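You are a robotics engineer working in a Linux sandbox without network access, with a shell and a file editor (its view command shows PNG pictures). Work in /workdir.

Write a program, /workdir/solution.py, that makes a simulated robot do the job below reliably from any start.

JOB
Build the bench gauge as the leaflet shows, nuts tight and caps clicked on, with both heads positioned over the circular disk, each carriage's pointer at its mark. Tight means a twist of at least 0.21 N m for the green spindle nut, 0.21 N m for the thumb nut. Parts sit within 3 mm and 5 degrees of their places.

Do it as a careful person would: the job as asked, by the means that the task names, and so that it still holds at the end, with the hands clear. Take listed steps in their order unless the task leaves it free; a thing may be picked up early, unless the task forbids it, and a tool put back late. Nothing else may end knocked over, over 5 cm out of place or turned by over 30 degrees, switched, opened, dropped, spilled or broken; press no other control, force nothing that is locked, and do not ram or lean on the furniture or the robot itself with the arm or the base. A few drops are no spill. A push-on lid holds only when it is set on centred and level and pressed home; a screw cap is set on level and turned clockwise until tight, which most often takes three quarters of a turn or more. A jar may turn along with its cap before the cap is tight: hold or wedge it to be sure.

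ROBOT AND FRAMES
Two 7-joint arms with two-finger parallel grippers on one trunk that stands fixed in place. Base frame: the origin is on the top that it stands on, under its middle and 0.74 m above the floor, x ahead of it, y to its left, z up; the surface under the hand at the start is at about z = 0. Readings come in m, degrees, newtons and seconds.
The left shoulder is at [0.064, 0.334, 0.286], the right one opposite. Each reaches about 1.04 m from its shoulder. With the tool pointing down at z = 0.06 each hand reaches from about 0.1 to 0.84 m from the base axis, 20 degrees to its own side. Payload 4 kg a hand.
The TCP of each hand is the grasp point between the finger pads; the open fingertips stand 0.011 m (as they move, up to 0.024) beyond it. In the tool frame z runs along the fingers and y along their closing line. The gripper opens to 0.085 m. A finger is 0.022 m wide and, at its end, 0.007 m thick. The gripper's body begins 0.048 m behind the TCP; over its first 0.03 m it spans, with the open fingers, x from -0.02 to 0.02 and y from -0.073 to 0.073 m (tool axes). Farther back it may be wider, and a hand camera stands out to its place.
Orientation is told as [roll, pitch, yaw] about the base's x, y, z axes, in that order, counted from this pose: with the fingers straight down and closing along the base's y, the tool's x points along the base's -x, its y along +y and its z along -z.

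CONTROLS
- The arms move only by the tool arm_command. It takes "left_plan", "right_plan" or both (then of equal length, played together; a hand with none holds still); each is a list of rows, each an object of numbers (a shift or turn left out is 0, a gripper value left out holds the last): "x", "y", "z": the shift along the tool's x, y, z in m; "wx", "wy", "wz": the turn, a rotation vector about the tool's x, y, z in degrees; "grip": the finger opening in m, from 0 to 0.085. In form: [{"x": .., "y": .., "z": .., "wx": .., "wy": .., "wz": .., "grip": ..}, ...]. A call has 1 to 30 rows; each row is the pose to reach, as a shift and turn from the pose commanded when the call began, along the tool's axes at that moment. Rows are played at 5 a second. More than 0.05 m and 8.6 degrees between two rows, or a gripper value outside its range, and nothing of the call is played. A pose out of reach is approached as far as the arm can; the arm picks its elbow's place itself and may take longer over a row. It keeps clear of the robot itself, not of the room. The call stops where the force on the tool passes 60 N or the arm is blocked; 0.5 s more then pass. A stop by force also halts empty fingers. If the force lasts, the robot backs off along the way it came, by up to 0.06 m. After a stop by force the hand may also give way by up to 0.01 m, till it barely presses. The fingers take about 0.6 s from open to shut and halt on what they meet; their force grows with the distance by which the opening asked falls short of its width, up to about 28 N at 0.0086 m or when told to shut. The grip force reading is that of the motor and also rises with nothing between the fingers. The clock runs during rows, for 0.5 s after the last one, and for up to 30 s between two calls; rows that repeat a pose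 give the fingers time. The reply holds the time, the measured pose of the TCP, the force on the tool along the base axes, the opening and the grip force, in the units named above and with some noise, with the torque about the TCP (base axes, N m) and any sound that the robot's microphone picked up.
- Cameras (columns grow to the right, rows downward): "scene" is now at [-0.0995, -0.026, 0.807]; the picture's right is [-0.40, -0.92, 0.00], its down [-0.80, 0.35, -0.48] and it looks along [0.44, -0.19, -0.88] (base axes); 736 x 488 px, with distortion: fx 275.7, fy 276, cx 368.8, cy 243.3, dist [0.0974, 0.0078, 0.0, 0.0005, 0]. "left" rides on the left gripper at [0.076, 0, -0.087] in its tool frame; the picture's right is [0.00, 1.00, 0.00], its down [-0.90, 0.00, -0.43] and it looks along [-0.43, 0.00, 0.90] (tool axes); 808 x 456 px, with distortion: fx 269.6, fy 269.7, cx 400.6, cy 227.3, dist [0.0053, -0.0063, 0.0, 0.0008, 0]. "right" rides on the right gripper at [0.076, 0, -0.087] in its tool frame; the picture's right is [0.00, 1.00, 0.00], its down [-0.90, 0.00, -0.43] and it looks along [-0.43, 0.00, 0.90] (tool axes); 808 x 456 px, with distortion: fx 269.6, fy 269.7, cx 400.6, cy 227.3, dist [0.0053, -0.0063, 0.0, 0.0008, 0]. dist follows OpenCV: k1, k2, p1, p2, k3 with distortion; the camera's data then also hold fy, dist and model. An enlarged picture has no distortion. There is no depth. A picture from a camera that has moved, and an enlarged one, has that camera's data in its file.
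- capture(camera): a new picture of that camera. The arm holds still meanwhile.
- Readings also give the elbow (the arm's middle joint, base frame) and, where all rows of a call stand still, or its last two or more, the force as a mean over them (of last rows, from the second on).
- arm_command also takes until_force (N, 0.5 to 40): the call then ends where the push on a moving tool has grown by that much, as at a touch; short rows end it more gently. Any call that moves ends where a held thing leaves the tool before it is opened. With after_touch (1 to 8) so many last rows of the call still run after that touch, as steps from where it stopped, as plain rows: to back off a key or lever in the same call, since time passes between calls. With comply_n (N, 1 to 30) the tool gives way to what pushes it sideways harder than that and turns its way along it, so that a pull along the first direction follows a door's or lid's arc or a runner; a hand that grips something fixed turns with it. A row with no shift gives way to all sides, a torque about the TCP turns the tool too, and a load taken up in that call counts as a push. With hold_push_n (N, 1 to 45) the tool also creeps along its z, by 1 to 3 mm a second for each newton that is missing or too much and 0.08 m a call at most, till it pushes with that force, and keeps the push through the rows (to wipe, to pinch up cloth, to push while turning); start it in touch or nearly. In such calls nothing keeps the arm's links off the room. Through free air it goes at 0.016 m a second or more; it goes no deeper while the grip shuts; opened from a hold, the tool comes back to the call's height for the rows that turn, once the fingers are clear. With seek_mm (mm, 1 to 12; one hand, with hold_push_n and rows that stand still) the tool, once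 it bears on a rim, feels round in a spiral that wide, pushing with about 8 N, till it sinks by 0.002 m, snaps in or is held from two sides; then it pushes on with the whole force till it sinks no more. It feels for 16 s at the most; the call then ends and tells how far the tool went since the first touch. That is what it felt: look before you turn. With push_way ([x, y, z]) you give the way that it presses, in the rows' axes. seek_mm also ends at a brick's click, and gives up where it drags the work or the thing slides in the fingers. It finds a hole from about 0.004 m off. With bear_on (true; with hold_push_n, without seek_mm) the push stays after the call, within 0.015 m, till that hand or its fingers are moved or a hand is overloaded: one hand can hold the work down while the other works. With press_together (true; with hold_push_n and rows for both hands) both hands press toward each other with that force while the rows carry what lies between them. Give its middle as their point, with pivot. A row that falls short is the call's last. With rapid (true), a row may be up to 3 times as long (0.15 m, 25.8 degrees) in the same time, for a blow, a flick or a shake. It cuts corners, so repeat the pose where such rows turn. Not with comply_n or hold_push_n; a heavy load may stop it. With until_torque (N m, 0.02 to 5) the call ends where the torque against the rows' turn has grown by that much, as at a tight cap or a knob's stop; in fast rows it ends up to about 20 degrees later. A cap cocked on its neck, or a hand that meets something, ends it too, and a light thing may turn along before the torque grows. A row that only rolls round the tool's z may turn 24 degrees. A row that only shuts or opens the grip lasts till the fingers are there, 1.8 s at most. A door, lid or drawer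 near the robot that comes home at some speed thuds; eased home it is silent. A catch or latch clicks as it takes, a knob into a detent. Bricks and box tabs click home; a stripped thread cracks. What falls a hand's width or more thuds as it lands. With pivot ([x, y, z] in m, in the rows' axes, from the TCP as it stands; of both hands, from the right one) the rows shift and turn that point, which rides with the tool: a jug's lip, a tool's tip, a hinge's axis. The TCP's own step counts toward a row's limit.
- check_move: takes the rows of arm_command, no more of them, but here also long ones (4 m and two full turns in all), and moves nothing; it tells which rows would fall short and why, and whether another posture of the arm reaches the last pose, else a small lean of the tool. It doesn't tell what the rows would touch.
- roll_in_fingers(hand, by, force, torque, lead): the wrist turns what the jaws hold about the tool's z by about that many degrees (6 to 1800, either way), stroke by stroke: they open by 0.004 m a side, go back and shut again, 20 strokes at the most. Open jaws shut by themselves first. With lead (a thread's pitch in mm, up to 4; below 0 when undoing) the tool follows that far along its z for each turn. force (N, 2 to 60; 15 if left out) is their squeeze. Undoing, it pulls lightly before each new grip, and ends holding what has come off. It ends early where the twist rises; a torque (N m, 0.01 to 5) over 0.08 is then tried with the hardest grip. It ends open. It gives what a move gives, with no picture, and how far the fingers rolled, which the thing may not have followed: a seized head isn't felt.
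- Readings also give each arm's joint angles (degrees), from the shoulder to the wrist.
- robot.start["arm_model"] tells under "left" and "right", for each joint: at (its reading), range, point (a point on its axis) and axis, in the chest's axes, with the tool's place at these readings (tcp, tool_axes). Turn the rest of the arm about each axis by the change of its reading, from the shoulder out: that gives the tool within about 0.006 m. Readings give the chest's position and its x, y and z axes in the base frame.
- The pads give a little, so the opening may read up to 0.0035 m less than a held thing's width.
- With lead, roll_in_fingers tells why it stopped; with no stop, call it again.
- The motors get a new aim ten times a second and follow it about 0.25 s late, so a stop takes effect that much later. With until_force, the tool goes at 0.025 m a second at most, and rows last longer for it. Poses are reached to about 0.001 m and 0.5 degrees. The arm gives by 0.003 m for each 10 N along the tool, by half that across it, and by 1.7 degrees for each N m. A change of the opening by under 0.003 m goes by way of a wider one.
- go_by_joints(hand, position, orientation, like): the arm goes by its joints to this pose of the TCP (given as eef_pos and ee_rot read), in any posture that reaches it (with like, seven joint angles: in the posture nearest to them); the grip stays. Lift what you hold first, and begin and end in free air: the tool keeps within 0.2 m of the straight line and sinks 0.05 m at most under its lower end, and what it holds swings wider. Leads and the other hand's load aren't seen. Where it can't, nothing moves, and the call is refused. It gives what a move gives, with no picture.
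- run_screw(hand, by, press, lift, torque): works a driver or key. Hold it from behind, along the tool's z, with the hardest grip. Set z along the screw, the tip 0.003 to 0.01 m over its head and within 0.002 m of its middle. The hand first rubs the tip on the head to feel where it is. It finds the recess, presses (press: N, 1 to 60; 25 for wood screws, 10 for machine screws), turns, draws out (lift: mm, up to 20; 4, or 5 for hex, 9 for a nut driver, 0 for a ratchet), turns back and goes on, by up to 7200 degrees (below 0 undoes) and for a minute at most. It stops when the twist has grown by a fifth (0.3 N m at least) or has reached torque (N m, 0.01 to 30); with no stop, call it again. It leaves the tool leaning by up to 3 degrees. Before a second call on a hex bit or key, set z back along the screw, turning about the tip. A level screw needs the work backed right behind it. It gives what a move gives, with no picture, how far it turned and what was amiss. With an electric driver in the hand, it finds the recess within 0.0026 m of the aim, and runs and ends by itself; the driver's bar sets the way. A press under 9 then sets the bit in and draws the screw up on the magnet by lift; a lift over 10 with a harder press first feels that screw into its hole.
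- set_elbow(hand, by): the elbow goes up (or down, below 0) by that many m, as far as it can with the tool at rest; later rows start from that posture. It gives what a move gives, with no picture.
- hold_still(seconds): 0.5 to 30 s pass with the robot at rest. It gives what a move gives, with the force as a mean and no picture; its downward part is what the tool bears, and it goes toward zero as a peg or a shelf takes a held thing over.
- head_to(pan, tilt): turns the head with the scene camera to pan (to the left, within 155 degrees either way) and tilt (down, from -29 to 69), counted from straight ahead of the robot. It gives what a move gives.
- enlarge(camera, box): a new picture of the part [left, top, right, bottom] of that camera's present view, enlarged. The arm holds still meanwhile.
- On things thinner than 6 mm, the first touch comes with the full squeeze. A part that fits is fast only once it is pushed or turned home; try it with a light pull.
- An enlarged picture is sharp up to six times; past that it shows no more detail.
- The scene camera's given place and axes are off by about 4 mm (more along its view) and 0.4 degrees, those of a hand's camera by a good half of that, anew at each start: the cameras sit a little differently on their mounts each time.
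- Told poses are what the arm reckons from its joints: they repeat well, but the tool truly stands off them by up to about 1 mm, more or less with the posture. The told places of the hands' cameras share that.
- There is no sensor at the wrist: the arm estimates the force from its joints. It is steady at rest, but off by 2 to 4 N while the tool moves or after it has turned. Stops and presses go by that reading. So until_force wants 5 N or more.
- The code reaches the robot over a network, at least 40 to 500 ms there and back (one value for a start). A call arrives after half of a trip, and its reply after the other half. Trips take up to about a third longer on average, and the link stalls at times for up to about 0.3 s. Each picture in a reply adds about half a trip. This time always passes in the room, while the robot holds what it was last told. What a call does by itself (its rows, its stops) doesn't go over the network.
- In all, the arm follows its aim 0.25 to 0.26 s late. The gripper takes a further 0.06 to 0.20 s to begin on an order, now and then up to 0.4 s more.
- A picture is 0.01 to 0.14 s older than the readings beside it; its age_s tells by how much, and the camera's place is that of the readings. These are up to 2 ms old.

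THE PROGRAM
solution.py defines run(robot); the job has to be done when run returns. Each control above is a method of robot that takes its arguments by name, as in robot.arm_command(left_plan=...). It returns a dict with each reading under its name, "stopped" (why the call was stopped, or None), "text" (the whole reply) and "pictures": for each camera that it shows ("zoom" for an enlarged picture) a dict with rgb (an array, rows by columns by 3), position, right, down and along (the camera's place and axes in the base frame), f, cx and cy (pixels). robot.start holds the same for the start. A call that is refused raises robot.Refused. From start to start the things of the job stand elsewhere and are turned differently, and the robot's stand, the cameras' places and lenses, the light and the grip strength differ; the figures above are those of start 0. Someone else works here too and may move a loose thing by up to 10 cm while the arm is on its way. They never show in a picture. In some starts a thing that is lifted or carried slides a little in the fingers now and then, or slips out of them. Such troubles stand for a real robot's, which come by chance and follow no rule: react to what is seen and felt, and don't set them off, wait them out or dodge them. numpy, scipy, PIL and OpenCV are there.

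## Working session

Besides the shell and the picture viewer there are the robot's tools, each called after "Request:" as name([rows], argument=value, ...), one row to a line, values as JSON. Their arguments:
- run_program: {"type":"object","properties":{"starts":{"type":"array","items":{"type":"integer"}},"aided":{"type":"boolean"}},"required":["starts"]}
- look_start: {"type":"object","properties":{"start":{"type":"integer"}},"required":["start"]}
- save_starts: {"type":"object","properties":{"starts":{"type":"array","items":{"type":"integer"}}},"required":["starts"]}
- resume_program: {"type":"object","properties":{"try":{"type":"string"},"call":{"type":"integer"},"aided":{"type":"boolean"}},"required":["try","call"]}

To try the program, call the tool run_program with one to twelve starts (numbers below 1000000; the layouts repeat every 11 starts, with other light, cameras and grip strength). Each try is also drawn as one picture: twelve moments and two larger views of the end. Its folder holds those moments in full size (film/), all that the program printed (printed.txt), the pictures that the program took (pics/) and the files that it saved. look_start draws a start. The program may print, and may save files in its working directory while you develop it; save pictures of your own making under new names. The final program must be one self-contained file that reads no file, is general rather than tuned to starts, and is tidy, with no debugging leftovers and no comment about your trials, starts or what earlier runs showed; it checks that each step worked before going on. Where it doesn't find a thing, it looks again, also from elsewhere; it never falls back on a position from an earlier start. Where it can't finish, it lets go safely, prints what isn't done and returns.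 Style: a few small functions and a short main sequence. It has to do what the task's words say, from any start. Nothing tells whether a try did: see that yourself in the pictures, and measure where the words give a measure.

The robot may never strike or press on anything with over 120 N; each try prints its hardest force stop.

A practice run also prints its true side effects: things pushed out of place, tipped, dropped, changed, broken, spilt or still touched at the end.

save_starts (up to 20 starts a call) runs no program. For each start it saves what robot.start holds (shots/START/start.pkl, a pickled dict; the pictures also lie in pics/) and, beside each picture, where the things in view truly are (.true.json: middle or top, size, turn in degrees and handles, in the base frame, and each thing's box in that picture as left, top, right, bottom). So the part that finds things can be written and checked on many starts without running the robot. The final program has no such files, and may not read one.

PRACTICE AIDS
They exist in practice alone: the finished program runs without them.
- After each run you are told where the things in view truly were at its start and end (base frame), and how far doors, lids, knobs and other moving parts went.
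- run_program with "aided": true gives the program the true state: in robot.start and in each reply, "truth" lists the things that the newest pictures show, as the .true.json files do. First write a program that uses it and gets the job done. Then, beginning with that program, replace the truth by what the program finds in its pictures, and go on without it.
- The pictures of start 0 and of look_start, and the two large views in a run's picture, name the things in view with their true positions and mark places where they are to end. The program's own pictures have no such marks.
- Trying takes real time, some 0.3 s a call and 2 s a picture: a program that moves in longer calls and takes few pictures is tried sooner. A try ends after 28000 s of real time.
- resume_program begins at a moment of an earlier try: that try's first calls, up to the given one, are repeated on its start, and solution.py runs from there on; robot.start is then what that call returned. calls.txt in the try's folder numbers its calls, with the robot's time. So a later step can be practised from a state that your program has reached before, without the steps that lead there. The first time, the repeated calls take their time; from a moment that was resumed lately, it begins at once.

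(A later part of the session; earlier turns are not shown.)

```bash
cd /workdir; cat dev/b_view.py dev/e_ways.py dev/f_find.py
```

```text
# ---------------------------------------------------------------- pictures

HUES = {"red": (357, 16, 0.40), "yellow": (43, 15, 0.45), "green": (145, 25, 0.5), "blue": (220, 13, 0.36)}


class View:
    """An enlarged picture with its camera, corrected by the mount error and arm bias that were calibrated."""

    def __init__(self, picture, fix=np.zeros(6), bias=np.zeros(3), hand=()):
        self.picture, self.rgb, self.hand = picture, picture["rgb"], list(hand)
        axes = np.array([picture["right"], picture["down"], picture["along"]], float).T
        self.origin = np.array(picture["position"], float) + axes @ fix[:3] - bias
        self.axes = axes @ Rotation.from_rotvec(fix[3:]).as_matrix()
        self.f, self.middle = picture["f"], vec(picture["cx"], picture["cy"])
        self.cache = {}

    def pixel(self, points):
        local = (points - self.origin) @ self.axes
        return local[..., :2] / np.maximum(local[..., 2:], 1e-3) * self.f + self.middle

    def on_level(self, pixels, z):
        rays = np.insert((pixels - self.middle) / self.f, 2, 1, axis=-1) @ self.axes.T
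        return self.origin + rays * (z - self.origin[2]) / np.minimum(rays[..., 2:], -1e-3)

    def shows(self, points, margin=2):
        uv = self.pixel(points)
        return np.all((uv >= margin) & (uv < np.array(self.rgb.shape[1::-1]) - margin), axis=-1)

    def grain(self, point):
        """The size of a pixel at a point."""
        return length(point - self.origin) / self.f

    def sample(self, image, points):
        return map_coordinates(image, self.pixel(points).T[::-1], output=float, order=1)

    def mask(self, colour):
        """Where the picture has a colour; "plain" is none of the strong ones, and not black."""
        if colour not in self.cache:
            soft = cv2.GaussianBlur(self.rgb.astype(np.float32), (0, 0), 0.8)
            hue, saturation, value = cv2.split(cv2.cvtColor(soft, cv2.COLOR_RGB2HSV))
            if colour == "plain":
                mask = (saturation < 0.35) & (value > 0.55 * np.percentile(value, 80))
            elif colour == "dark":
                mask = value < 0.75 * np.percentile(value, 90)
            else:
                middle, spread, least = HUES[colour]
                mask = (np.abs(wrap(hue - middle)) < spread) & (saturation > least) & (value > 22)
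            self.cache[colour] = mask.astype(np.uint8)
        return self.cache[colour]

    def blobs(self, colour):
        """The middle pixel and the area of each patch of a colour, the largest first."""
        _, _, stats, middles = cv2.connectedComponentsWithStats(self.mask(colour))
        return sorted(zip(middles[1:], stats[1:, cv2.CC_STAT_AREA]), key=lambda blob: -blob[1])

    def plan(self, centre, half, step):
        """The picture redrawn as a plan of the level through centre, and that plan's grid of points."""
        ticks = np.arange(-round(half / step), round(half / step) + 1) * step
        grid = centre + np.stack([*np.meshgrid(ticks, ticks), np.zeros((len(ticks),) * 2)], -1)
        source = cv2.GaussianBlur(self.rgb, (0, 0), max(0.4 * step / self.grain(centre), 0.3))
        uv = self.pixel(grid).astype(np.float32)
        return cv2.remap(source, uv, None, cv2.INTER_LINEAR, borderMode=cv2.BORDER_REPLICATE), grid

    def edges(self, blur):
        if blur not in self.cache:
            self.cache[blur] = cv2.split(edge_field(self.rgb, blur))
        return self.cache[blur]


def edge_field(rgb, blur):
    """Edges as (cos, sin) of twice their normal's angle; near 1 long on any clear edge, whatever its contrast."""
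    image = cv2.GaussianBlur(np.log(rgb.astype(np.float32) + 12), (0, 0), blur)
    gx, gy = (cv2.Sobel(image, cv2.CV_32F, *order, scale=blur / 8) for order in ((1, 0), (0, 1)))
    doubled = np.stack([(gx * gx - gy * gy).sum(-1), (2 * gx * gy).sum(-1)], -1)
    power = np.linalg.norm(doubled, axis=-1)
    nearby = cv2.dilate(power, np.ones((2 * round(1.2 * blur) + 1,) * 2, np.uint8))
    return doubled / (nearby + float(np.clip(6 * np.median(power), 1.5e-4, 1e-3)))[..., None]


def circle(radius, z, x=0.0, y=0.0):
    """An outline, given in mm: rows of a point and the direction of the edge there."""
    a = np.linspace(0, 2 * np.pi, int(np.clip(4 * radius, 20, 72)), endpoint=False)
    return np.c_[(x + radius * np.cos(a)) * MM, (y + radius * np.sin(a)) * MM, 0 * a + z * MM,
                 -np.sin(a), np.cos(a), 0 * a]


def line(a, b):
    a, b = np.asarray(a, float), np.asarray(b, float)
    count = int(np.clip(length(b - a) / 1.6, 2, 24))
    return np.c_[np.linspace(a, b, count + 2)[1:-1] * MM, np.tile(unit(b - a), (count, 1))]


def polygon(corners, z):
    return np.vstack([line((*a, z), (*b, z)) for a, b in zip(corners, [*corners[1:], corners[0]])])


def moved(outline, pose):
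    return np.c_[pose.of(outline[:, :3]), outline[:, 3:] @ pose.axes.T]


def agreement(view, outline, blur):
    """How well the picture has edges along an outline that run its way (-1 to 1)."""
    along = view.pixel(outline[:, :3] + 1e-4 * outline[:, 3:]) - view.pixel(outline[:, :3])
    twice = 2 * np.arctan2(along[:, 1], along[:, 0])
    cos, sin = (view.sample(image, outline[:, :3]) for image in view.edges(blur))
    return float(np.mean(-cos * np.cos(twice) - sin * np.sin(twice)))


def search(view, outlines, centre, half, count=1):
    """Slide outlines over the level through centre: the best matches, as (index of the outline, shift)."""
    flats = [[view.on_level(view.pixel(o[:, :3] + k * o[:, 3:]), centre[2]) - centre for k in (0, 1e-4)]
             for o in outlines]
    extent = max(np.abs(points).max() for points, _ in flats)
    step = max(view.grain(centre), extent / 70, half / 250)
    size = int(extent / step) + 2
    image, grid = view.plan(centre, half + size * step, step)
    edges = edge_field(image, 1.0) * view.shows(grid)[..., None].astype(np.float32)
    scores = []
    for points, ahead in flats:
        twice = 2 * np.arctan2(*(ahead - points).T[1::-1])
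        template = np.zeros((2 * size + 1, 2 * size + 1, 2), np.float32)
        np.add.at(template, tuple(np.round(points / step).astype(int).T[1::-1] + size),
                  -np.c_[np.cos(twice), np.sin(twice)] / len(points))
        scores.append(cv2.matchTemplate(edges, template, cv2.TM_CCORR))
    best, which, found = np.max(scores, 0), np.argmax(scores, 0), []
    for _ in range(count):
        row, col = np.unravel_index(best.argmax(), best.shape)
        found.append((which[row, col], grid[row + size, col + size] - centre))
        cv2.circle(best, (int(col), int(row)), max(size // 2, 3), -1.0, -1)
    return found


def refine(views, outlines, pose, moves, pivot, blurs=(2.6, 1.2)):
    """Shift and turn a pose by the given moves (rows of m and degrees) till its outlines lie best on the edges."""
    def changed(x):
        shift, spin = np.split(x @ moves, 2)
        return Pose(pivot + shift, turn(spin, 1)) @ (pose + -pivot)

    def misfit(x, blur):
        now = changed(x)
        return -np.mean([agreement(view, moved(outline, now), blur) for view, outline in zip(views, outlines)])

    x = np.zeros(len(moves))
    for blur in blurs:
        simplex = x + np.vstack([0 * x, np.eye(len(x))]) * blur / 2
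        result = minimize(misfit, x, (blur,), method="Nelder-Mead",
                          options=dict(initial_simplex=simplex, xatol=0.04, fatol=2e-3, maxfev=100 * len(x)))
        x = result.x
    return changed(x), -float(result.fun)


# ---------------------------------------------------------------- ways through the room

HIGH = 0.30                             # the TCP is clear of everything on the bench from here up


def gaps(pose, opening, room):
    """The room left round each point of the hand, less the margin that it needs."""
    fingers, body = hand_points(round(opening, 3))
    distances = room.distance(pose.of(np.vstack([fingers, body])))
    return distances - np.r_[np.full(len(fingers), 1 * MM), np.full(len(body), 3 * MM)]


def passable(arm, poses, opening, room, margin=0.0, load=None):
    """Whether the arm can run through the poses in one posture, with hand and load clear of the room."""
    dense = [poses[0], *between(poses, 0.012, 10.0)]
    if any(not STRETCH[0] < arm.chain.stretch(pose) < STRETCH[1] for pose in dense):
        return False
    if load is not None and room.distance(np.array([pose.of(load) for pose in dense])).min() < margin:
        return False
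    spare, last = 0.0, dense[0]
    for pose in dense:
        spare -= length(pose.at - last.at) + 0.2 * np.abs(pose.axes - last.axes).sum()
        if spare <= 0:
            spare = gaps(pose, opening, room).min() - margin
        if spare < 0:
            return False
        last = pose
    postures = [arm.chain.posture(pose) for pose in dense[::4] + dense[-1:]]
    return all(angles is not None for angles in postures) and np.abs(np.diff(postures, axis=0)).max() < 90


def strain(arm, pose, angles):
    """A cost for postures near the ends of the arm's reach or of the wrist's roll."""
    return 300 * max(abs(arm.chain.stretch(pose) - 0.47) - 0.15, 0) + 0.12 * max(abs(angles[6]) - 90, 0)


def overhead(arm, pose):
    """A pose high above the given one, moved in or out as far as the arm's reach asks."""
    high = Pose(at_height(pose.at, max(pose.at[2], HIGH)), pose.axes)
    wrist = high.backed(WRIST).at - arm.chain.shoulder
    level = at_height(wrist, 0)
    wanted = np.sqrt(max(np.clip(length(wrist), 0.28, 0.68) ** 2 - wrist[2] ** 2, 0.01))
    return high + (wanted * unit(level) - level)


def exits(pose):
    """First legs away from a pose, the plainest first: back along the fingers, then perhaps aside."""
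    aside = [reach * heading(angle) for reach in (0.025, 0.05) for angle in range(0, 360, 45)]
    return ([[pose, pose.backed(back)] for back in (0, 0.04, 0.08, 0.14)]
            + [[pose, pose.backed(back), pose.backed(back) + shift] for back in (0.007, 0.022, 0.05) for shift in aside])


def ascent(arm, pose, opening, room):
    """A clear way from a pose up to the travelling height, or None."""
    for legs in exits(pose):
        way = legs + [overhead(arm, legs[-1])]
        if passable(arm, way[-2:], opening, room, 3 * MM * (len(legs) > 2)) and passable(arm, legs, opening, room):
            return way
    return None


def sweep(start, goal, twist, bulge):
    """Poses from start to goal that twist about the vertical by so much, on a line bent sideways by bulge."""
    tilt = Rotation.from_matrix(turn(UP, -twist) @ goal.axes @ start.axes.T).as_rotvec(degrees=True)
    across = np.cross(UP, heading(bearing(goal.at - start.at)))
    return [Pose(start.at + s * (goal.at - start.at) + 4 * s * (1 - s) * bulge * across,
                 turn(UP, s * twist) @ turn(tilt, s) @ start.axes) for s in np.linspace(0, 1, 9)]


def carry_way(arm, start, goal, opening, room, load):
    """A low, clear way for a held thing: up, across and down to the goal; or None."""
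    _, _, z, w = Rotation.from_matrix(goal.axes @ start.axes.T).as_quat()
    twist = 2 * np.degrees(np.arctan2(z, w))
    first, last = arm.chain.posture(start, 0), arm.chain.posture(goal, 0)
    by_joints = 0 if first is None or last is None else arm.chain.directions[0, 2] * (last - first)[[0, 6]].sum()
    twist = by_joints + wrap(twist - by_joints)
    lifted = start + 0.005 * UP
    leaves = [legs for legs in exits(lifted) if passable(arm, legs, opening, room, -2 * MM, load)]
    for rise in np.arange(0.01, 0.28, 0.02):
        level = max(lifted.at[2], goal.at[2] - 0.01) + rise
        top = Pose(at_height(goal.at, level), goal.axes)
        if not passable(arm, [top, goal], opening, room, -2 * MM):
            return None
        ways = (legs + [Pose(at_height(legs[-1].at, level), start.axes)] for legs in leaves if legs[-1].at[2] <= level)
        for _, way in zip(range(3), (way for way in ways if passable(arm, way[-2:], opening, room, -2 * MM, load))):
            for bulge in (0, 0.07, -0.07, 0.15, -0.15):
                across = sweep(way[-1], top, twist, bulge)
                if passable(arm, across[1:], opening, room, 7 * MM, load) and passable(arm, across[:2], opening, room, 0, load):
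                    return way + across[1:] + [goal]
    return None


def viewpoints(arm, point, back, room, opening, unlike=()):
    """Ways down to poses from which the camera sees a point, the best first; unlike lists eyes to differ from."""
    options = []
    for yaw, lean in product(range(0, 360, 30), (0, 15, -15, 30, -30, 45, -45)):
        pose = Pose(point, tool(yaw, lean)).backed(back)
        eye = pose.of(CAMERA.at)
        angles = arm.chain.posture(pose)
        if angles is not None and all(angle_between(eye - point, other - point) > 28 for other in unlike):
            travel = np.abs(angles - arm.reading("joint angles")).max()
            options.append((angle_between(eye - point, UP) + 0.4 * abs(lean) + 0.05 * travel + strain(arm, pose, angles), pose))
    for _, pose in sorted(options, key=lambda option: option[0]):
        eye = pose.of(CAMERA.at)
        near = point + 0.012 * np.array([X, -X, Y, -Y]) + 0.03 * unit(eye - point)
        if not room.hides(near, eye).any() and passable(arm, [pose], opening, room, 10 * MM):
            way = ascent(arm, pose, opening, room)
            if way:
                yield way[::-1]


# ---------------------------------------------------------------- finding things in pictures

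SURE = 0.40                             # the least score of a thing that is really there
SLIDES = np.array([[MM, 0, 0, 0, 0, 0], [0, MM, 0, 0, 0, 0]])
RISE = np.array([[0, 0, MM, 0, 0, 0]])
SPIN = np.array([[0, 0, 0, 0, 0, 1.5]])


def in_sight(rows, kind, pose, view, room):
    """Those rows of a thing's outline that the view shows, and their share of all that face the camera."""
    points = pose.of(rows[:, :3])
    facing = ~Room(placed(kind.solids, pose)).hides(points, view.origin)
    free = facing & view.shows(points) & ~(room + view.hand).hides(points, view.origin)
    return rows[free], free.sum() / max(facing.sum(), 1)


def outline_in(view, kind, pose, room):
    return in_sight(kind.outline(pose.inverse().of(view.origin)), kind, pose, view, room)


def fit(kind, pose, views, room, moves):
    """The thing near a pose that suits the views best, scored by its edges, its colour and how much is seen."""
    for blurs in ((4.0, 2.0), (1.2,)):
        sights = [(view, *outline_in(view, kind, pose, room)) for view in views]
        sights = [sight for sight in sights if sight[2] > 0.2]
        if not sights:
            return Thing(kind, pose, 0.0)
        seeing, outlines, shares = zip(*sights)
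        scale = np.mean([view.grain(pose.at) for view in seeing]) / MM
        pose, score = refine(seeing, outlines, pose, moves * scale, pose.of(kind.middle), blurs)
    paint = np.concatenate([view.sample(view.mask(kind.colour), pose.of(in_sight(kind.paint, kind, pose, view, room)[0][:, :3]))
                            for view in seeing])
    coloured = paint.mean() if len(paint) else 0.5
    return Thing(kind, pose, score * min(1, 0.3 + coloured) * min(1, max(shares) / 0.55))


def attitudes(kind, tipped):
    """The poses in which a thing may rest on a level surface at the origin."""
    if not tipped:
        return [Pose(np.zeros(3)).spun(yaw) for yaw in np.arange(0, kind.period or 1, 4)]
    return [Pose(foot * UP, turn(UP, yaw) @ turn(Y, tilt)) for tilt, foot in kind.rests_on
            for yaw in range(0, 1 if tilt == 180 else 360, 10)]


def level_moves(kind, pose):
    return np.vstack([SLIDES, SPIN]) if kind.period or 30 < pose.tilt < 150 else SLIDES


def match(kind, poses, view, room, half):
    """The best fit among some poses of a thing, each free to slide by half."""
    outlines = [moved(in_sight(kind.outline(p.inverse().of(view.origin)), kind, p, view, room)[0], p) for p in poses]
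    usable = [k for k, outline in enumerate(outlines) if len(outline) > max(0.5 * max(map(len, outlines)), 15)]
    if not usable:
        return Thing(kind, poses[0], 0.0)
    (k, shift), = search(view, [outlines[k] for k in usable], poses[usable[0]].of(kind.middle), half)
    pose = poses[usable[k]] + shift
    return fit(kind, pose, [view], room, level_moves(kind, pose))


def match_at(kind, pixel, ground, view, room, tipped=False):
    """The best fit of a thing that rests at the height of ground with its middle seen near a pixel."""
    poses = [pose + (view.on_level(pixel, ground + pose.of(kind.middle)[2]) - pose.of(kind.middle))
             for pose in attitudes(kind, tipped)]
    return match(kind, poses, view, room, 6 * MM + 0.5 * min(kind.radius, 0.025))


def grounds(view, pixel, room):
    """The heights of the level surfaces on which something seen at a pixel may rest."""
    end = view.on_level(pixel, -0.01)
    hit = view.origin + room.reach(view.origin[None], end[None])[0] * (end - view.origin)
    return [0.0, hit[2]] if hit[2] > 5 * MM and room.distance(hit + 3 * MM * UP) > 2 * MM else [0.0]


def on_bench(point):
    return bool(np.all((point[:2] > BENCH[0]) & (point[:2] < BENCH[1])))


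def leads(kind, view, centre, half, ground=0.0):
    """Pixels at which a kind of thing may be: patches of its colour, or else places with the edges of its top."""
    if kind.colour in HUES:
        area = np.prod(np.ptp(kind.paint[:, :2], axis=0)) / view.grain(centre) ** 2
        pixels = [pixel for pixel, size in view.blobs(kind.colour) if 0.03 * area < size < 9 * area]
    else:
        rows = kind.outline(UP)
        top = rows[np.abs(rows[:, 2] - kind.middle[2]) < 0.1 * MM]
        poses = [pose + at_height(centre, ground) for pose in attitudes(kind, False)]
        middle = poses[0].of(kind.middle)
        pixels = [view.pixel(middle + shift)
                  for _, shift in search(view, [moved(top, pose) for pose in poses], middle, half, kind.count + 2)]
    return [pixel for pixel in pixels if on_bench(view.on_level(pixel, ground + kind.middle[2]))]


def sightings(kind, view, room, centre, half):
    """All things of a kind that a view seems to show."""
    found = []
    for pixel in leads(kind, view, centre, half):
        for ground in grounds(view, pixel, room):
            found.append(match_at(kind, pixel, ground, view, room))
            if kind.rests_on and found[-1].score < 0.6:
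                found.append(match_at(kind, pixel, ground, view, room, tipped=True))
    return [thing for thing in found if thing.score > SURE + 0.08 * (thing.pose.tilt > 30)]


def overlap(a, b):
    """Whether two sightings claim the same place."""
    return any(Room(one.solids).distance(other.pose.of(other.kind.skin * 0.8 + 0.2 * other.kind.middle)).min() < -1 * MM
               for one, other in ((a, b), (b, a))) or length(a.middle - b.middle) < 8 * MM
```

```bash
cd /workdir; cat dev/g_cell.py; cat dev/dbg.py
```

```text
# ---------------------------------------------------------------- the work cell

SURVEY = {"right": [(0.42, -0.30), (0.40, -0.60), (0.17, -0.60), (0.11, -0.38), (0.08, -0.17)],
          "left": [(0.42, 0.06), (0.17, 0.10)]}


class Cell:
    """The two arms and all that is known about the bench."""

    def __init__(self, robot):
        self.arms = {side: Arm(robot, side) for side in ("right", "left")}
        self.gauge = None
        self.things = []
        self.last_seen = {}                 # for each kind, where one of it went missing

    def room(self, without=()):
        """All solids, less those of some things."""
        stand = placed(STAND + FLANGE.solids, self.gauge) if self.gauge else []
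        return Room(SURROUNDINGS + stand + [s for thing in self.things if thing not in without for s in thing.solids])

    def bare(self):
        """The solids of the bench and of the gauge as far as it is built."""
        return self.room([thing for thing in self.things if not thing.fitted])

    def all(self, kind):
        return [thing for thing in self.things if thing.kind is kind]

    def rise(self, arm):
        if arm.pose.at[2] < HIGH - 0.01:
            way = ascent(arm, arm.aim, arm.width, self.room())
            arm.hurry(way[1:] if way else [arm.aim.backed(0.03), overhead(arm, arm.aim.backed(0.03))])

    def park(self, arm):
        if not arm.parked:
            self.rise(arm)
            outward = 50 * np.sign(arm.chain.shoulder[1])
            arm.jump(Pose(at_height(arm.chain.shoulder, 0.38) + 0.36 * heading(outward), tool(outward + 180)))
            arm.parked = True

    def travel(self, arm, way, opening):
        """Bring an empty hand down a way that begins at the travelling height."""
        for other in self.arms.values():
            if other is not arm:
                self.park(other)
        arm.parked = False
        goal, room = way[-1], self.room()
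        near = length(goal.at - arm.aim.at) < 0.35 and length(swing_between(arm.aim.axes, goal.axes)) < 100
        if near and abs(arm.reading("joint angles")[2]) < 20 and passable(arm, [arm.aim, goal], OPEN, room, 12 * MM):
            return arm.hurry([goal], opening)
        self.rise(arm)
        arm.jump(way[0])
        if not arm.reaches(way[1:]):
            raise Mishap(f"the {arm.side} arm cannot come down there")
        arm.hurry(way[1:], opening)

    def view(self, point, back, span, arms=None, unlike=()):
        """A picture of a point, from back above it, by the first of the arms that finds a place to see it from."""
        for arm in arms or sorted(self.arms.values(), key=lambda a: apart(a.chain.shoulder, point) + 0.25 * a.parked):
            ways = viewpoints(arm, point, back, self.bare(), OPEN, unlike)
            for _, way in zip(range(3), (way for way in ways if passable(arm, way, OPEN, self.room()))):
                try:
                    self.travel(arm, way, OPEN)
                    return arm.look(point, span)
                except Mishap as mishap:
                    print(mishap)
        return None

    def admit(self, found):
        """Take the best sightings as things, as far as any of their kinds are missing."""
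        for thing in sorted(found, key=lambda t: -t.score):
            if len(self.all(thing.kind)) < thing.kind.count and not any(overlap(thing, known) for known in self.things):
                self.things.append(thing)

    def lose(self, thing, place):
        self.things.remove(thing)
        self.last_seen[thing.kind] = place

    def missing(self, kinds):
        return [kind for kind in kinds if len(self.all(kind)) < kind.count]


def find_gauge(cell):
    """Place the gauge roughly by its two carriages."""
    found = []
    for point in (vec(0.27, -0.22, 0), vec(0.3, -0.5, 0), vec(0.3, 0.05, 0), vec(0.36, -0.25, 0), vec(0.18, -0.2, 0)):
        view = cell.view(point, 0.38, 0.45, [cell.arms["right"]])
        for kind in CARRIAGES.values() if view else ():
            found += [thing for thing in sightings(kind, view, cell.bare(), point, 0.3)]
        if {thing.kind for thing in found} == set(CARRIAGES.values()):
            cell.admit(found)
            blue, red = (cell.all(CARRIAGES[colour])[0] for colour in ("blue", "red"))
            blue.fitted = red.fitted = True
            rail = Pose((blue.pose.at + red.pose.at) / 2).spun(bearing(blue.pose.at - red.pose.at) - 90)
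            cell.gauge = Pose(rail.of(-RAIL * X), rail.axes)
            return
    raise Failed("the gauge was not found")


def calibration_ways(arm, flange, room):
    """Poses all round the spindle, near and far, leaning toward the arm as far as its reach asks."""
    toward = bearing(flange - arm.chain.shoulder)
    for yaw, back in ((90, 0.26), (90, 0.15), (180, 0.15), (180, 0.26), (270, 0.26), (270, 0.15)):
        for tip in (0, -10, 10, -20, 20, -30):
            pose = Pose(flange, turn(heading(toward + 90), tip) @ tool(toward + yaw)).backed(back)
            way = passable(arm, [pose], OPEN, room, 10 * MM) and ascent(arm, pose, OPEN, room)
            if way:
                yield way[::-1]
                break


def finger_sights(arm):
    """Corners of the open fingers, with the pixels at which the camera sees them."""
    edges = finger_edges()
    view = arm.look(arm.pose.of(edges[:, :3].mean(0)), 0.085)
    hand = Pose(view.origin, view.axes) @ CAMERA.inverse()
    guesses = (hand @ Pose(vec(*shift) * MM) for shift in product(range(-6, 7), range(-6, 7), range(-9, 10, 2)))
    guess = max(guesses, key=lambda pose: agreement(view, moved(edges, pose), 4.0))
    seen, score = refine([view], [edges], guess, np.diag([0.15 * MM] * 3 + [0.25] * 3), guess.of(edges[:, :3].mean(0)),
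                         (2.6, 1.2, 1.2))
    corners = np.array(list(product(*zip(edges[:, :3].min(0), edges[:, :3].max(0)))))
    log('fingers', round(score, 2), hand.inverse().of(seen.at) / MM, swing_between(hand.axes, seen.axes))
    return [(view, view.pixel(seen.of(corner)), hand.of(corner)) for corner in corners] if score > 0.6 else []


def calibrate(cell, arm):
    """Find the error of a camera's mount, and where its arm reckons the spindle, from the flange and the fingers."""
    flanges, fingers, pose, half = [], [], cell.gauge, 0.05
    room = Room(SURROUNDINGS + placed(STAND[2:], cell.gauge))
    for way in calibration_ways(arm, cell.gauge.of(FLANGE.middle), cell.room()):
        cell.travel(arm, way, OPEN)
        fingers = fingers or finger_sights(arm)
        view = arm.look(pose.of(FLANGE.middle), 0.07 + 2 * half)
        near = match(FLANGE, [pose], view, room, half)
        flange = fit(FLANGE, near.pose, [view], room + placed(STAND[:2], near.pose), np.vstack([SLIDES, 3 * RISE]))
        log('flange', show(flange))
        if flange.score > SURE:
            flanges.append((view, view.pixel(flange.middle)))
            pose, half = Pose(at_height(near.pose.at, 0), pose.axes), 0.012

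    def misfit(x):
        sights = [(*sight, 0.2 * MM) for sight in fingers] + [(*sight, x[6:], 0.3 * MM) for sight in flanges]
        seen = [(View(view.picture, x[:6]).pixel(point) - pixel) * view.grain(point) / doubt
                for view, pixel, point, doubt in sights]
        return np.r_[np.ravel(seen), x[:3] / (2.5 * MM), x[3:6] / 0.0045, (x[8] - FLANGE.height) / (0.7 * MM)]

    if len(flanges) < 4:
        raise Failed(f"the {arm.side} camera did not see the spindle often enough")
    result = least_squares(misfit, np.r_[np.zeros(6), pose.of(FLANGE.middle)], x_scale=MM, loss="soft_l1")
    arm.fix = result.x[:6]
    return at_height(result.x[6:], 0)


def survey(cell, side, eyes):
    """Look over one arm's part of the bench, from other places than before; returns what is seen."""
    found = []
    for place in SURVEY[side]:
        point = vec(*place, 0)
        view = cell.view(point, 0.32, 0.36, [cell.arms[side]], eyes.setdefault(place, []))
        if view:
            eyes[place].append(view.origin)
            for kind in cell.missing((*LOOSE, RACK)):
                found += sightings(kind, view, cell.bare(), point, 0.27)
    return found


def take_stock(cell):
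    """Find the gauge, calibrate both cameras on it, and find the parts."""
    find_gauge(cell)
    right, left = cell.arms["right"], cell.arms["left"]
    cell.gauge = Pose(calibrate(cell, right), cell.gauge.axes)
    eyes = {}
    found = survey(cell, "right", eyes)
    left.bias = calibrate(cell, left) - cell.gauge.at
    left.aim = left.aim + -left.bias
    cell.admit(found + survey(cell, "left", eyes))
    for side in ("left", "right") * 2:
        if cell.missing(LOOSE):
            cell.admit(survey(cell, side, eyes))


def hunt(cell, kind):
    """Look for a missing thing: round the place where it was last, and then all over the bench."""
    wanted = len(cell.all(kind)) + 1
    if kind in cell.last_seen:
        above = at_height(cell.last_seen[kind], 0.5)
        place = above - cell.room().reach(above[None], above[None] - 0.6 * UP)[0] * 0.6 * UP
        eyes = []
        while len(eyes) < 3 and len(cell.all(kind)) < wanted:
            view = cell.view(place, 0.26, 0.28, unlike=eyes)
            if view is None:
                break
            eyes.append(view.origin)
            cell.admit(sightings(kind, view, cell.room(), place, 0.2))
    eyes = {}
    for side in ("right", "left") * 2:
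        if len(cell.all(kind)) < wanted:
            cell.admit(survey(cell, side, eyes))
    if len(cell.all(kind)) < wanted:
        raise Failed(f"the {kind.name} was not found")


def measure(cell, thing, views=()):
    """A thing's whole pose, with its height and tilt, from two sides."""
    kind, views, room = thing.kind, list(views), cell.room([thing])
    middle = thing.pose.of(kind.height / 2 * UP)
    while len(views) < 2:
        view = cell.view(middle, 0.13 + kind.height / 2, 0.05 + max(kind.height, 2 * kind.radius),
                         unlike=[v.origin for v in views] or [middle + UP])
        if view is None:
            break
        views.append(view)
    if not views:
        return thing
    tilts = np.c_[np.zeros((2, 3)), thing.pose.axes.T[:2] * 0.08 / max(kind.height, 2 * kind.radius)]
    moves = np.vstack([SLIDES, RISE, tilts, SPIN][:3 + bool(kind.period)])
    starts = [match(kind, [thing.pose + z * UP], views[0], room, 0.012).pose for z in (0, 0.006, 0.012, -0.006)]
    return max((fit(kind, start, views, room, moves) for start in starts), key=lambda found: found.score)


import pickle, time, traceback
np.set_printoptions(precision=4, suppress=True, linewidth=200)
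N=[0]; T0=time.time()
_look=Arm.look
def look(self,point,span):
    v=_look(self,point,span); N[0]+=1
    pickle.dump((v.picture,self.fix,self.bias,[(s.pose.at,s.pose.axes,s.half,s.round) for s in v.hand],point,(self.pose.at,self.pose.axes),self.reply.get('truth')),open(f'v{N[0]:03d}.pkl','wb'))
    return v
Arm.look=look
LOG=open('log.txt','w')
def log(*a): print(*a,file=LOG,flush=True)
_call=Arm.call
NC=[0]
def call(self,control,**a):
    NC[0]+=1
    try: r=_call(self,control,**a)
    except Exception as e:
        log(NC[0],self.side,control,'REFUSED',e); raise
    s=self.side
    if control=='hold_still' and a['seconds']==0.5: pass
    elif control=='enlarge': log(NC[0],s[0],'look',N[0]+1)
    elif control=='check_move': log(NC[0],s[0],'check',r['text'][:200])
    else:
        extra=[l for l in r['text'].split('\n') if not l.startswith(('t:','left_','right_','chest','head pan')) and 'joints allow' not in l]
        log(NC[0],s[0],control[:5],{k:v for k,v in a.items() if k in('until_force','hold_push_n','seek_mm','by')} or '','t',r['t'],np.round(self.pose.at*1000,1),r[s+'_ee_rot'],'F',r[s+'_wrist_force'],'w',r[s+'_grip_width'],'j3',r[s+'_joint angles'][2],r['stopped'] or '',extra or '')
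    return r
Arm.call=call
_print=print
def print(*a,**k):
    _print(*a,**k)
    if 'file' not in k: log('##',*a)
def show(t): return f'{t.kind.name} {np.round(t.pose.at*1000,1)} yaw {bearing(t.pose.axes[:,0]):.1f} tilt {t.pose.tilt:.1f} s {t.score:.2f}'
_ls=least_squares
def least_squares(f,x,**k):
    r=_ls(f,x,**k); log('calib',r.x*1000,np.round(r.fun[:-7],1)); return r
```

```bash
cd /workdir; cat dev/h_hand.py dev/i_job.py
```

```text
# ---------------------------------------------------------------- choosing a grasp

HOVER = 0.08                            # the hand looks at a thing from so far before it grips
LET_GO = 0.008                          # how much the fingers open to let go


@dataclass
class Site:
    """Where a thing belongs; entry is how far above that its foot clears what it goes onto."""
    pose: Pose
    entry: float = 0.0


@dataclass
class Plan:
    arm: Arm
    start: Pose                         # the thing's pose, spun about its axis to suit the grasp
    grasp: Pose                         # the tool in the thing's frame
    opening: float
    skew: Pose                          # the fingers close from so far off that grasp, and bring the thing in line
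    site: Site = None
    way: list = None                    # from high up to where the hand looks
    approach: list = None               # from there to the grip

    @property
    def grip(self):
        return self.start @ self.grasp @ self.skew


def alike(kind, pose):
    """The poses that make no difference to a thing."""
    if 30 < pose.tilt < 150:
        pose = Pose(pose.at, turn(UP, bearing(pose.axes[:, 2])) @ turn(Y, pose.tilt))
        return [pose, pose.spun(180)]
    return [pose.spun(spin) for spin in np.arange(0, 360, kind.period or 15)]


def skews(kind):
    """For tight corners: (offset, extra opening) to close on a low thing from one side, or tipped sideways."""
    pad = (tip_reach(kind.width) - 7 * MM) * UP
    angle = min(np.degrees(np.arcsin((kind.height - 6 * MM) / (kind.width + 12 * MM))), 20)
    return [skew for side in (-1, 1) for skew in ((Pose(side * 0.016 * Y), 0.032),
                                                  (Pose(pad, turn(X, side * angle)) @ Pose(-pad), 0))]


def grasp_of(thing, yaw, lean, tips, spot, skew):
    """The tool's pose in a thing's frame, with the lower corner of the pads on it but clear of its support."""
    kind, axes = thing.kind, tool(yaw, lean)
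    point = vec(spot, 0, (tips + 7) * MM)
    pad = vec(-8 * MM * np.sin(np.radians(lean)), 0, tip_reach(kind.width) - 7 * MM)
    grasp = Pose(point - axes @ pad, axes)
    corners = np.array(list(product((-0.011, 0.011), np.array([-1, 1]) * (kind.width / 2 + 0.011), [tip_reach(kind.width)])))
    start = min(alike(kind, thing.pose), key=lambda pose: (pose @ grasp).axes[2, 2])
    lacking = thing.pose.of(kind.skin)[:, 2].min() + 2 * MM - (start @ grasp @ skew).of(corners)[:, 2].min()
    return grasp + max(lacking, 0) * start.axes[2]


def ease(arm, pose, opening, room):
    """A cost for a pose of the hand, by posture and by how crowded it is there; None if it cannot be taken."""
    if pose.axes[2, 2] > -0.5 or not STRETCH[0] < arm.chain.stretch(pose) < STRETCH[1]:
        return None
    left = gaps(pose, opening, room)
    angles = arm.chain.posture(pose) if left.min() >= 0 else None
    if angles is None:
        return None
    return strain(arm, pose, angles) + 0.03 * abs(angles[6]) + 1.5 * np.exp(-left / (4 * MM)).sum()


def best_few(options):
    return sorted((option for option in options if option[0] is not None), key=lambda option: option[0])[:4]


def plans(cell, thing, sites, straight=False):
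    """Ways to take a thing to one of the sites, those with the least lean first."""
    kind, room, emptied = thing.kind, cell.room(), cell.room([thing])
    yaws = {0: (0,), 120: range(0, 120, 15), 360: (0, 180)}[kind.period]
    plain = [(Pose(np.zeros(3)), 0)]
    skewed = skews(kind) if kind.height < 0.025 and thing.pose.tilt < 30 else []
    rounds = [(0, plain), (15, plain), (30, plain), (0, skewed), (15, skewed), (45, plain), (30, skewed), (55, plain),
              (45, skewed), (75, plain), (90, plain), (110, plain), (135, plain)]
    for size, offsets in rounds[:1] if straight else rounds:
        options = []
        for arm, lean, yaw, tips, spot, (skew, extra) in product(cell.arms.values(), {size, -size}, yaws, kind.tips,
                                                                 kind.spots, offsets):
            grasp = grasp_of(thing, yaw, lean, tips, spot, skew)
            ways = (Plan(arm, pose, grasp, kind.width + spare + extra, skew)
                    for pose, spare in product(alike(kind, thing.pose), (0.014, 0.007)))
            picks = best_few((ease(arm, plan.grip, plan.opening, room), plan) for plan in ways if plan.opening <= OPEN)
            places = picks and best_few((ease(arm, pose @ grasp, kind.width + LET_GO, emptied), Site(pose, site.entry))
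                                        for site in sites for pose in alike(kind, site.pose))
            habit = 6 * kind.tips.index(tips) + 6 * kind.spots.index(spot) + 4 * arm.parked
            options += [(habit + cost + 8 * (plan.opening - extra < kind.width + 0.01), plan, places)
                        for cost, plan in picks if places]
        for _, plan, places in sorted(options, key=lambda option: option[0] + option[2][0][0])[:16]:
            if lead_in(plan, kind, room):
                plan.site = next((site for _, site in places if can_deliver(plan, site, kind, emptied)), None)
                if plan.site:
                    yield plan


def above(site, grasp):
    return site.pose @ grasp + (site.entry + 0.01) * UP


def lead_in(plan, kind, room):
    """Find the way down to a grip, with a place on it from which the camera sees the thing."""
    arm, grip, top = plan.arm, plan.grip, plan.start.of(kind.paint[:, :3] * 0.9 + 0.004 * UP)
    others = Room([solid for solid in room.solids if length(solid.pose.at - plan.start.of(kind.middle)) > kind.radius])
    rising = ascent(arm, grip.backed(HOVER), plan.opening, room) if passable(arm, [grip, grip.backed(HOVER)], plan.opening, room) else None
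    rising = [grip, *rising] if rising else ascent(arm, grip, plan.opening, room)
    dense = [grip, *between(rising, 0.01, 10)] if rising else []
    for k, pose in enumerate(dense):
        if HOVER - 0.005 < length(pose.at - grip.at) < 0.2 and others.hides(top, pose.of(CAMERA.at)).mean() < 0.15:
            passed = [p for p in rising if any(length(p.at - q.at) < 1e-6 for q in dense[:k])]
            plan.way, plan.approach = rising[len(passed):][::-1] + [pose], passed[::-1]
            return True
    return False


def can_deliver(plan, site, kind, room):
    arm, end = plan.arm, site.pose @ plan.grasp
    return (passable(arm, [above(site, plan.grasp), end, end.backed(HOVER)], kind.width + LET_GO, room)
            and carry_way(arm, plan.grip, above(site, plan.grasp), kind.width, room, plan.grasp.inverse().of(kind.skin)))


def free_sites(cell, thing, near, tilt=0):
    """Clear places on the bench where a thing can be put down and gripped from straight above."""
    kind, room, right = thing.kind, cell.room([thing]), cell.arms["right"]
    points = [vec(x, y, 0) for x in np.arange(0.22, 0.485 - kind.radius, 0.02) for y in np.arange(-0.74, 0.3, 0.02)]
    points = [p for p in points if 0.29 < right.chain.stretch(Pose(p + 0.03 * UP, DOWN)) < 0.66
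              and Room(room.solids[1:]).distance(p + np.outer((0.005, 0.08, 0.15), UP)).min() > kind.radius + 0.045]
    foot = dict(kind.rests_on)[tilt] + 3.5 * MM if tilt else 0
    return [Site(Pose(p + foot * UP, turn(UP, yaw) @ turn(Y, tilt)), 0.002) for p in sorted(points, key=lambda p: apart(p, near))[:12:4]
            for yaw in (range(0, 360, 45) if tilt or kind.period == 360 else (0,))]


# ---------------------------------------------------------------- taking and placing

class Load:
    """A thing in the fingers."""

    def __init__(self, cell, arm, thing, grasp):
        self.cell, self.arm, self.thing, self.kind, self.grasp = cell, arm, thing, thing.kind, grasp

    @property
    def pose(self):
        return self.arm.pose @ self.grasp.inverse()

    @property
    def held(self):
        return abs(self.arm.width - self.kind.width + 1.5 * MM) < 4 * MM

    def check(self):
        """Look whether the thing has slid in the fingers, and reckon with where it is now."""
        arm, kind, expected = self.arm, self.kind, self.pose
        pivot = arm.pose.of(vec(0, 0, tip_reach(kind.width) - 7 * MM))
        view = arm.look(expected.of(kind.height / 2 * UP), 0.035 + max(kind.height, 2 * kind.radius))
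        room, (x, y, z) = Room(SURROUNDINGS), arm.pose.axes.T
        outline = outline_in(view, kind, expected, room)[0]
        guesses = [Pose(pivot + (dx * x + dz * z) * MM, turn(y, pitch)) @ (expected + -pivot)
                   for dx, dz, pitch in product(range(-9, 10, 2), range(-5, 12, 2), range(-20, 21, 4))]
        guesses.sort(key=lambda pose: -agreement(view, moved(outline, pose), 6.0))
        moves = np.array([[*x * MM, 0, 0, 0], [*z * MM, 0, 0, 0], [0, 0, 0, *y * 0.08 / max(kind.height, 2 * kind.radius)]])
        stayed = fit(kind, expected, [view], room, moves[:1])
        slid = max((fit(kind, pose, [view], room, moves) for pose in [expected, *guesses[:4]]), key=lambda t: t.score)
        log('inhand', kind.name, [(round(t.score, 2), np.round((t.pose.at - expected.at) @ arm.pose.axes / MM, 1), round(float(swing_between(expected.axes, t.pose.axes) @ (y @ expected.axes)), 1)) for t in (stayed, slid)])
        found = slid if slid.score > stayed.score + 0.12 else stayed
        if found.score > SURE and (found is slid or length(found.pose.at - expected.at) > 0.7 * MM):
            self.grasp = found.pose.inverse() @ arm.pose

    def carry(self, site):
        """Bring the thing above a site, ready to go down."""
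        arm, goal = self.arm, above(site, self.grasp)
        way = carry_way(arm, arm.aim, goal, self.kind.width, self.cell.room([self.thing]), self.grasp.inverse().of(self.kind.skin))
        if way is None:
            raise Mishap(f"there is no way to carry the {self.kind.name}")
        arm.go(way, step=0.035)

    def short(self, site):
        return self.pose.at[2] - site.pose.at[2]

    def lower(self, site, force=7):
        """Line the thing up over a site and lower it till it bears."""
        arm, end = self.arm, site.pose @ self.grasp
        arm.go([end + (site.entry + 3 * MM) * UP], step=0.01, swing=4.0)
        arm.settle(end + (site.entry + 3 * MM) * UP)
        arm.follow([end + -2 * MM * UP], step=0.005, until_force=force)
        if not self.held:
            raise Mishap(f"the {self.kind.name} left the fingers")

    def feel(self, force=12):
        """Feel for the way in where the thing bears on a rim, and push it on."""
        self.arm.play([{}] * 3, hold_push_n=force, seek_mm=4, push_way=(-self.arm.pose.axes[2]).tolist())
        self.arm.reaim()

    def release(self):
        """Let go and draw back to where the camera sees the thing."""
        arm, self.thing.pose = self.arm, self.pose
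        arm.grip(self.kind.width + LET_GO)
        arm.reaim()
        arm.go([arm.aim.backed(0.025)], step=0.013)
        arm.go([arm.aim.backed(HOVER - 0.025)] * 2)


def close_look(cell, arm, thing):
    """A thing found anew near where it is thought to be, from where the hand is."""
    kind = thing.kind
    view = arm.look(thing.pose.of(kind.height / 2 * UP), 0.04 + max(kind.height, 2 * kind.radius))
    return match(kind, [thing.pose], view, cell.room([thing]), 0.008), view


def take(cell, thing, options):
    """Grip a thing by the first plan that the arm can follow; returns the load and its site, or None."""
    kind = thing.kind
    for _, plan in zip(range(6), options):
        try:
            cell.travel(plan.arm, plan.way, plan.opening)
            if plan.arm.reaches(plan.approach):
                break
        except Mishap as mishap:
            print(mishap)
    else:
        return None
    arm, thing.pose = plan.arm, plan.start
    found, _ = close_look(cell, arm, thing)
    log('take', show(found), 'was', show(thing), arm.side, 'lean', round(180 - plan.grasp.tilt), plan.opening)
    if found.score < SURE:
        cell.lose(thing, thing.pose.at)
        raise Mishap(f"the {kind.name} is not where it was")
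    change, thing.pose = found.pose @ plan.start.inverse(), found.pose
    *approach, grip = [change @ pose for pose in plan.approach]
    if apart(grip.at, plan.grip.at) > 1.5 * MM and not passable(arm, [arm.aim, *approach, grip], plan.opening, cell.room(), -1 * MM):
        raise Mishap(f"the {kind.name} needs another grasp")
    approach = approach if approach and length(approach[-1].at - grip.at) < 0.025 else approach + [grip.backed(0.022)]
    arm.go(approach, step=0.02)
    blocked = arm.follow([grip], step=0.006, until_force=10)
    if not blocked:
        arm.settle(grip)
        arm.grip(0)
    grasp = thing.pose.inverse() @ arm.pose @ plan.skew.inverse()
    load = Load(cell, arm, thing, grasp + (grasp.axes[:, 1] @ (plan.grasp.at - grasp.at)) * grasp.axes[:, 1])
    if blocked or not load.held:
        arm.grip(plan.opening)
        arm.follow([*approach[::-1], plan.way[-1]], step=0.02)
        cell.lose(thing, thing.pose.at)
        raise Mishap(f"the fingers did not get the {kind.name}")
    return load, plan.site


def put_down(load, site):
    load.carry(site)
    load.check()
    load.lower(site, force=6)
    load.release()
    load.thing.pose = Pose(at_height(load.thing.pose.at, site.pose.at[2]), site.pose.axes)


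def get_rid_of(load):
    """After a mishap: put a thing that is still held down on the bench, or note that it is lost."""
    cell, arm, thing = load.cell, load.arm, load.thing
    for site in free_sites(cell, thing, arm.pose.at) if load.held else ():
        options = [(ease(arm, pose @ load.grasp, load.kind.width + LET_GO, cell.room([thing])), pose)
                   for pose in alike(load.kind, site.pose)]
        for _, pose in best_few(options)[:2]:
            try:
                return put_down(load, Site(pose, site.entry)) if load.held else None
            except Mishap as mishap:
                print(mishap)
    if load.held:
        raise Failed(f"the {load.kind.name} could not be put down")
    cell.lose(thing, arm.pose.at)
    arm.grip(min(load.kind.width + LET_GO, OPEN))


def loose(cell, kind):
    """A thing of a kind that is not fitted yet, with its pose known well enough to plan a grasp."""
    if all(thing.fitted for thing in cell.all(kind)):
        hunt(cell, kind)
    thing = max((thing for thing in cell.all(kind) if not thing.fitted), key=lambda thing: thing.pose.at[0])
    if kind.height > 0.05 or thing.pose.tilt > 30 or thing.pose.at[2] > 5 * MM:
        found = measure(cell, thing)
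        log('measured', show(found), 'was', show(thing))
        if found.score < SURE:
            cell.lose(thing, thing.pose.at)
            raise Mishap(f"the {kind.name} is not where it was")
        thing.pose = found.pose
    return thing


def fetch(cell, kind, site):
    """Take a thing of a kind in a grasp that suits the site, after putting it elsewhere if no grasp does."""
    for _ in range(4):
        thing = loose(cell, kind)
        taken = take(cell, thing, plans(cell, thing, [site], kind.straight))
        if taken:
            return taken
        for tilt in (0, *dict(kind.rests_on[:1])):
            taken = taken or take(cell, thing, plans(cell, thing, free_sites(cell, thing, thing.pose.at, tilt)))
        if not taken:
            break
        try:
            put_down(*taken)
        except Mishap:
            get_rid_of(taken[0])
            raise
    raise Mishap(f"no grasp was found for the {kind.name}")


# ---------------------------------------------------------------- the steps of the leaflet

PITCH = 1.25                            # of the studs' thread, in mm
TIGHT = 0.32                            # N m; the job asks for 0.21


def slide_on(load, site):
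    """Lower a thing till it is home, feeling for the way in where it stops short."""
    load.lower(site)
    for _ in range(2):
        if load.short(site) > 1.5 * MM:
            load.feel()
    log('short', load.kind.name, load.short(site) / MM, (load.pose.at - site.pose.at) / MM)
    if load.short(site) > max(site.entry - 4 * MM, 1.5 * MM):
        load.arm.go([above(site, load.grasp)], step=0.01)
        raise Mishap(f"the {load.kind.name} did not go on")


def screw_on(load, site):
    """Set a nut on its stud and turn it till it is tight."""
    arm = load.arm
    if np.hypot(*load.grasp.inverse().at[:2]) > 1.2 * MM or load.grasp.tilt < 177:
        raise Mishap(f"the {load.kind.name} sits askew in the fingers")
    load.lower(site, force=6)
    log('short', load.kind.name, load.short(site) / MM)
    for _ in range(6):
        reply = arm.call("roll_in_fingers", hand=arm.side, by=1800, force=15, torque=TIGHT, lead=PITCH)
        if "twist at the wrist rose" in reply["text"] or load.short(site) < -2 * MM:
            break
    arm.reaim()
    log('short', load.kind.name, load.short(site) / MM)


def click_on(load, site):
    """Set a cap on its pin and press it till it clicks."""
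    arm = load.arm
    load.lower(site, force=6)
    log('short', load.kind.name, load.short(site) / MM)
    if load.short(site) > 6 * MM:
        load.feel(8)
    arm.follow([arm.aim + -(load.short(site) + 0.012) * UP], step=0.002, until_force=30)
    log('short', load.kind.name, load.short(site) / MM)


def confirm(cell, arm, thing, site):
    """Look whether a thing that was let go of sits in its place; a second view settles any doubt."""
    thing.pose = site.pose
    found, view = close_look(cell, arm, thing)
    log('confirm', show(found), (found.pose.at - site.pose.at) / MM)
    if found.score < SURE or apart(found.pose.at, site.pose.at) > 1.5 * MM:
        found = measure(cell, thing, [view])
        log('confirm2', show(found), (found.pose.at - site.pose.at) / MM)
    if found.score < SURE:
        cell.lose(thing, site.pose.at)
        raise Mishap(f"the {thing.kind.name} did not stay in its place")
    thing.pose = found.pose
    if length(found.pose.at - site.pose.at) > 2.7 * MM or found.pose.tilt > 4.5:
        raise Mishap(f"the {thing.kind.name} does not sit right")
    thing.fitted = True


def fit_part(cell, kind, site, fasten=slide_on):
    """Fetch a part, fit it and check it; tries again after a mishap."""
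    for _ in range(7):
        load = None
        try:
            load, goal = fetch(cell, kind, site)
            load.carry(goal)
            load.check()
            fasten(load, goal)
            load.release()
            arm, thing, load = load.arm, load.thing, None
            confirm(cell, arm, thing, goal)
            return thing
        except Mishap as mishap:
            print(mishap)
            if load:
                get_rid_of(load)
    raise Failed(f"the {kind.name} could not be fitted")


def pointer_error(cell, colour):
    """How far a carriage has to go along the rail to its mark; notes where the carriage is."""
    carriage, = cell.all(CARRIAGES[colour])
    rail = Pose(cell.gauge.of(vec(RAIL, 0.04 * SIDES[colour], 0)), cell.gauge.axes)
    eyes = []
    for _ in range(3):
        point = (rail.of(vec(-0.05, 0, 0.15)) + carriage.pose.of(vec(0, 0, 0.15))) / 2
        view = cell.view(point + 0.03 * UP, 0.09, 0.12 + apart(rail.at, carriage.pose.at), unlike=eyes)
        if view is None:
            break
        eyes.append(view.origin)
        room = cell.room([carriage])
        mark = match(MARKS[colour], [rail], view, room, 0.03)
        found = match(carriage.kind, [Pose(carriage.pose.at, rail.axes)], view, room, 0.01)
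        found = fit(carriage.kind, Pose(found.pose.at, rail.axes), [view], room, SLIDES)
        log('pointer', show(mark), show(found))
        if min(mark.score, found.score) > SURE:
            carriage.pose = found.pose
            return (mark.pose.at - found.pose.at) @ rail.axes[:, 1]
    raise Failed(f"the {colour} carriage and its mark were not seen")


def push_carriage(cell, carriage, distance):
    """Grip a carriage by its sides and slide it along the rail."""
    kind, room, shift = carriage.kind, cell.room([carriage]), distance * cell.gauge.axes[:, 1]
    opening = kind.width + 0.012
    for arm, yaw in product(cell.arms.values(), (180, 0)):
        grip = carriage.pose @ Pose(vec(0.022, 0, kind.tips[0] * MM + tip_reach(kind.width)), tool(yaw))
        way = ascent(arm, grip.backed(0.05), opening, room)
        if way and passable(arm, [grip.backed(0.05), grip, grip + shift, (grip + shift).backed(0.05)], opening, room):
            break
    else:
        raise Failed(f"the {kind.name} is out of reach")
    cell.travel(arm, way[::-1], opening)
    arm.go([grip], step=0.008, until_force=10)
    arm.settle(grip)
    arm.grip(0)
    arm.follow([grip + shift], step=0.008, until_force=25)
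    lag = ((grip + shift).at - arm.pose.at) @ unit(shift)
    if 0.3 * MM < lag < 4 * MM:
        arm.play([arm.row(arm.aim + lag * unit(shift))])
    carriage.pose = carriage.pose + (arm.pose.at - grip.at) @ unit(shift) * unit(shift)
    arm.grip(opening)
    arm.reaim()
    arm.go([arm.aim.backed(0.06)], step=0.03)


def set_carriage(cell, colour, tolerance=0.9 * MM):
    carriage, = cell.all(CARRIAGES[colour])
    for _ in range(5):
        error = pointer_error(cell, colour)
        if abs(error) < tolerance:
            return carriage
        try:
            push_carriage(cell, carriage, error)
        except Mishap as mishap:
            print(mishap)
        tolerance += 0.2 * MM
    raise Failed(f"the {colour} carriage's pointer is not at its mark")


def on(pose, x, y, z, entry, spin=0):
    """A level site at a place, given in mm, in the frame of a pose."""
    return Site(Pose(pose.of(vec(x, y, z) * MM)).spun(bearing(pose.axes[:, 0]) + spin), entry * MM)


def build(cell):
    """The leaflet's steps in their order; yields the name of each before it is done."""
    take_stock(cell)
    gauge = cell.gauge
    yield "spacer ring"
    fit_part(cell, RING, on(gauge, 0, 0, 40, 78))
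    yield "turntable"
    turntable = fit_part(cell, TURNTABLE, on(gauge, 0, 0, 50, 68, spin=180))
    yield "disk rests"
    for pin in PINS:
        fit_part(cell, REST, on(turntable.pose, *pin, 10, 9))
    yield "disk"
    fit_part(cell, DISK, on(gauge, 0, 0, 78, 40))
    yield "clamp collar"
    fit_part(cell, COLLAR, on(gauge, 0, 0, 98, 20))
    yield "spindle nut"
    fit_part(cell, GREEN_NUT, on(gauge, 0, 0, 108, 10), screw_on)
    yield "carriages"
    carriages = [set_carriage(cell, colour) for colour in SIDES]
    yield "brackets"
    brackets = [fit_part(cell, BRACKET, on(carriage.pose, 34.7, 0, 155, 20)) for carriage in carriages]
    yield "thumb nuts"
    for bracket in brackets:
        fit_part(cell, THUMB_NUT, on(bracket.pose, -34.7, 0, 12, 10), screw_on)
    yield "heads"
    heads = [fit_part(cell, kind, on(bracket.pose, 40.8, 0, -50, 62))
             for kind, bracket in zip((SENSOR_HEAD, ARM_HEAD), brackets)]
    yield "caps"
    for kind, head in zip((FILTER_CAP, LAMP_CAP), heads):
        fit_part(cell, kind, on(head.pose, 0, 0, head.kind.height / MM - 10, 10), click_on)
    yield "last check of the pointers"
    for colour in SIDES:
        set_carriage(cell, colour, 1.8 * MM)


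def run(robot):
    cell, step = Cell(robot), "finding the parts"
    try:
        for step in build(cell):
            log('=====', step, cell.arms['right'].reply['t'], round(time.time() - T0))
            if step == 'spacer ring': [log(show(t)) for t in cell.things]
        print("The gauge is built.")
    except (Failed, Mishap, robot.Refused) as trouble:
        print(f"Not done: {step} and all that follows, because {trouble}.")
    except Exception: traceback.print_exc(file=LOG); print('EXC')
    for arm in cell.arms.values():
        cell.park(arm)
```

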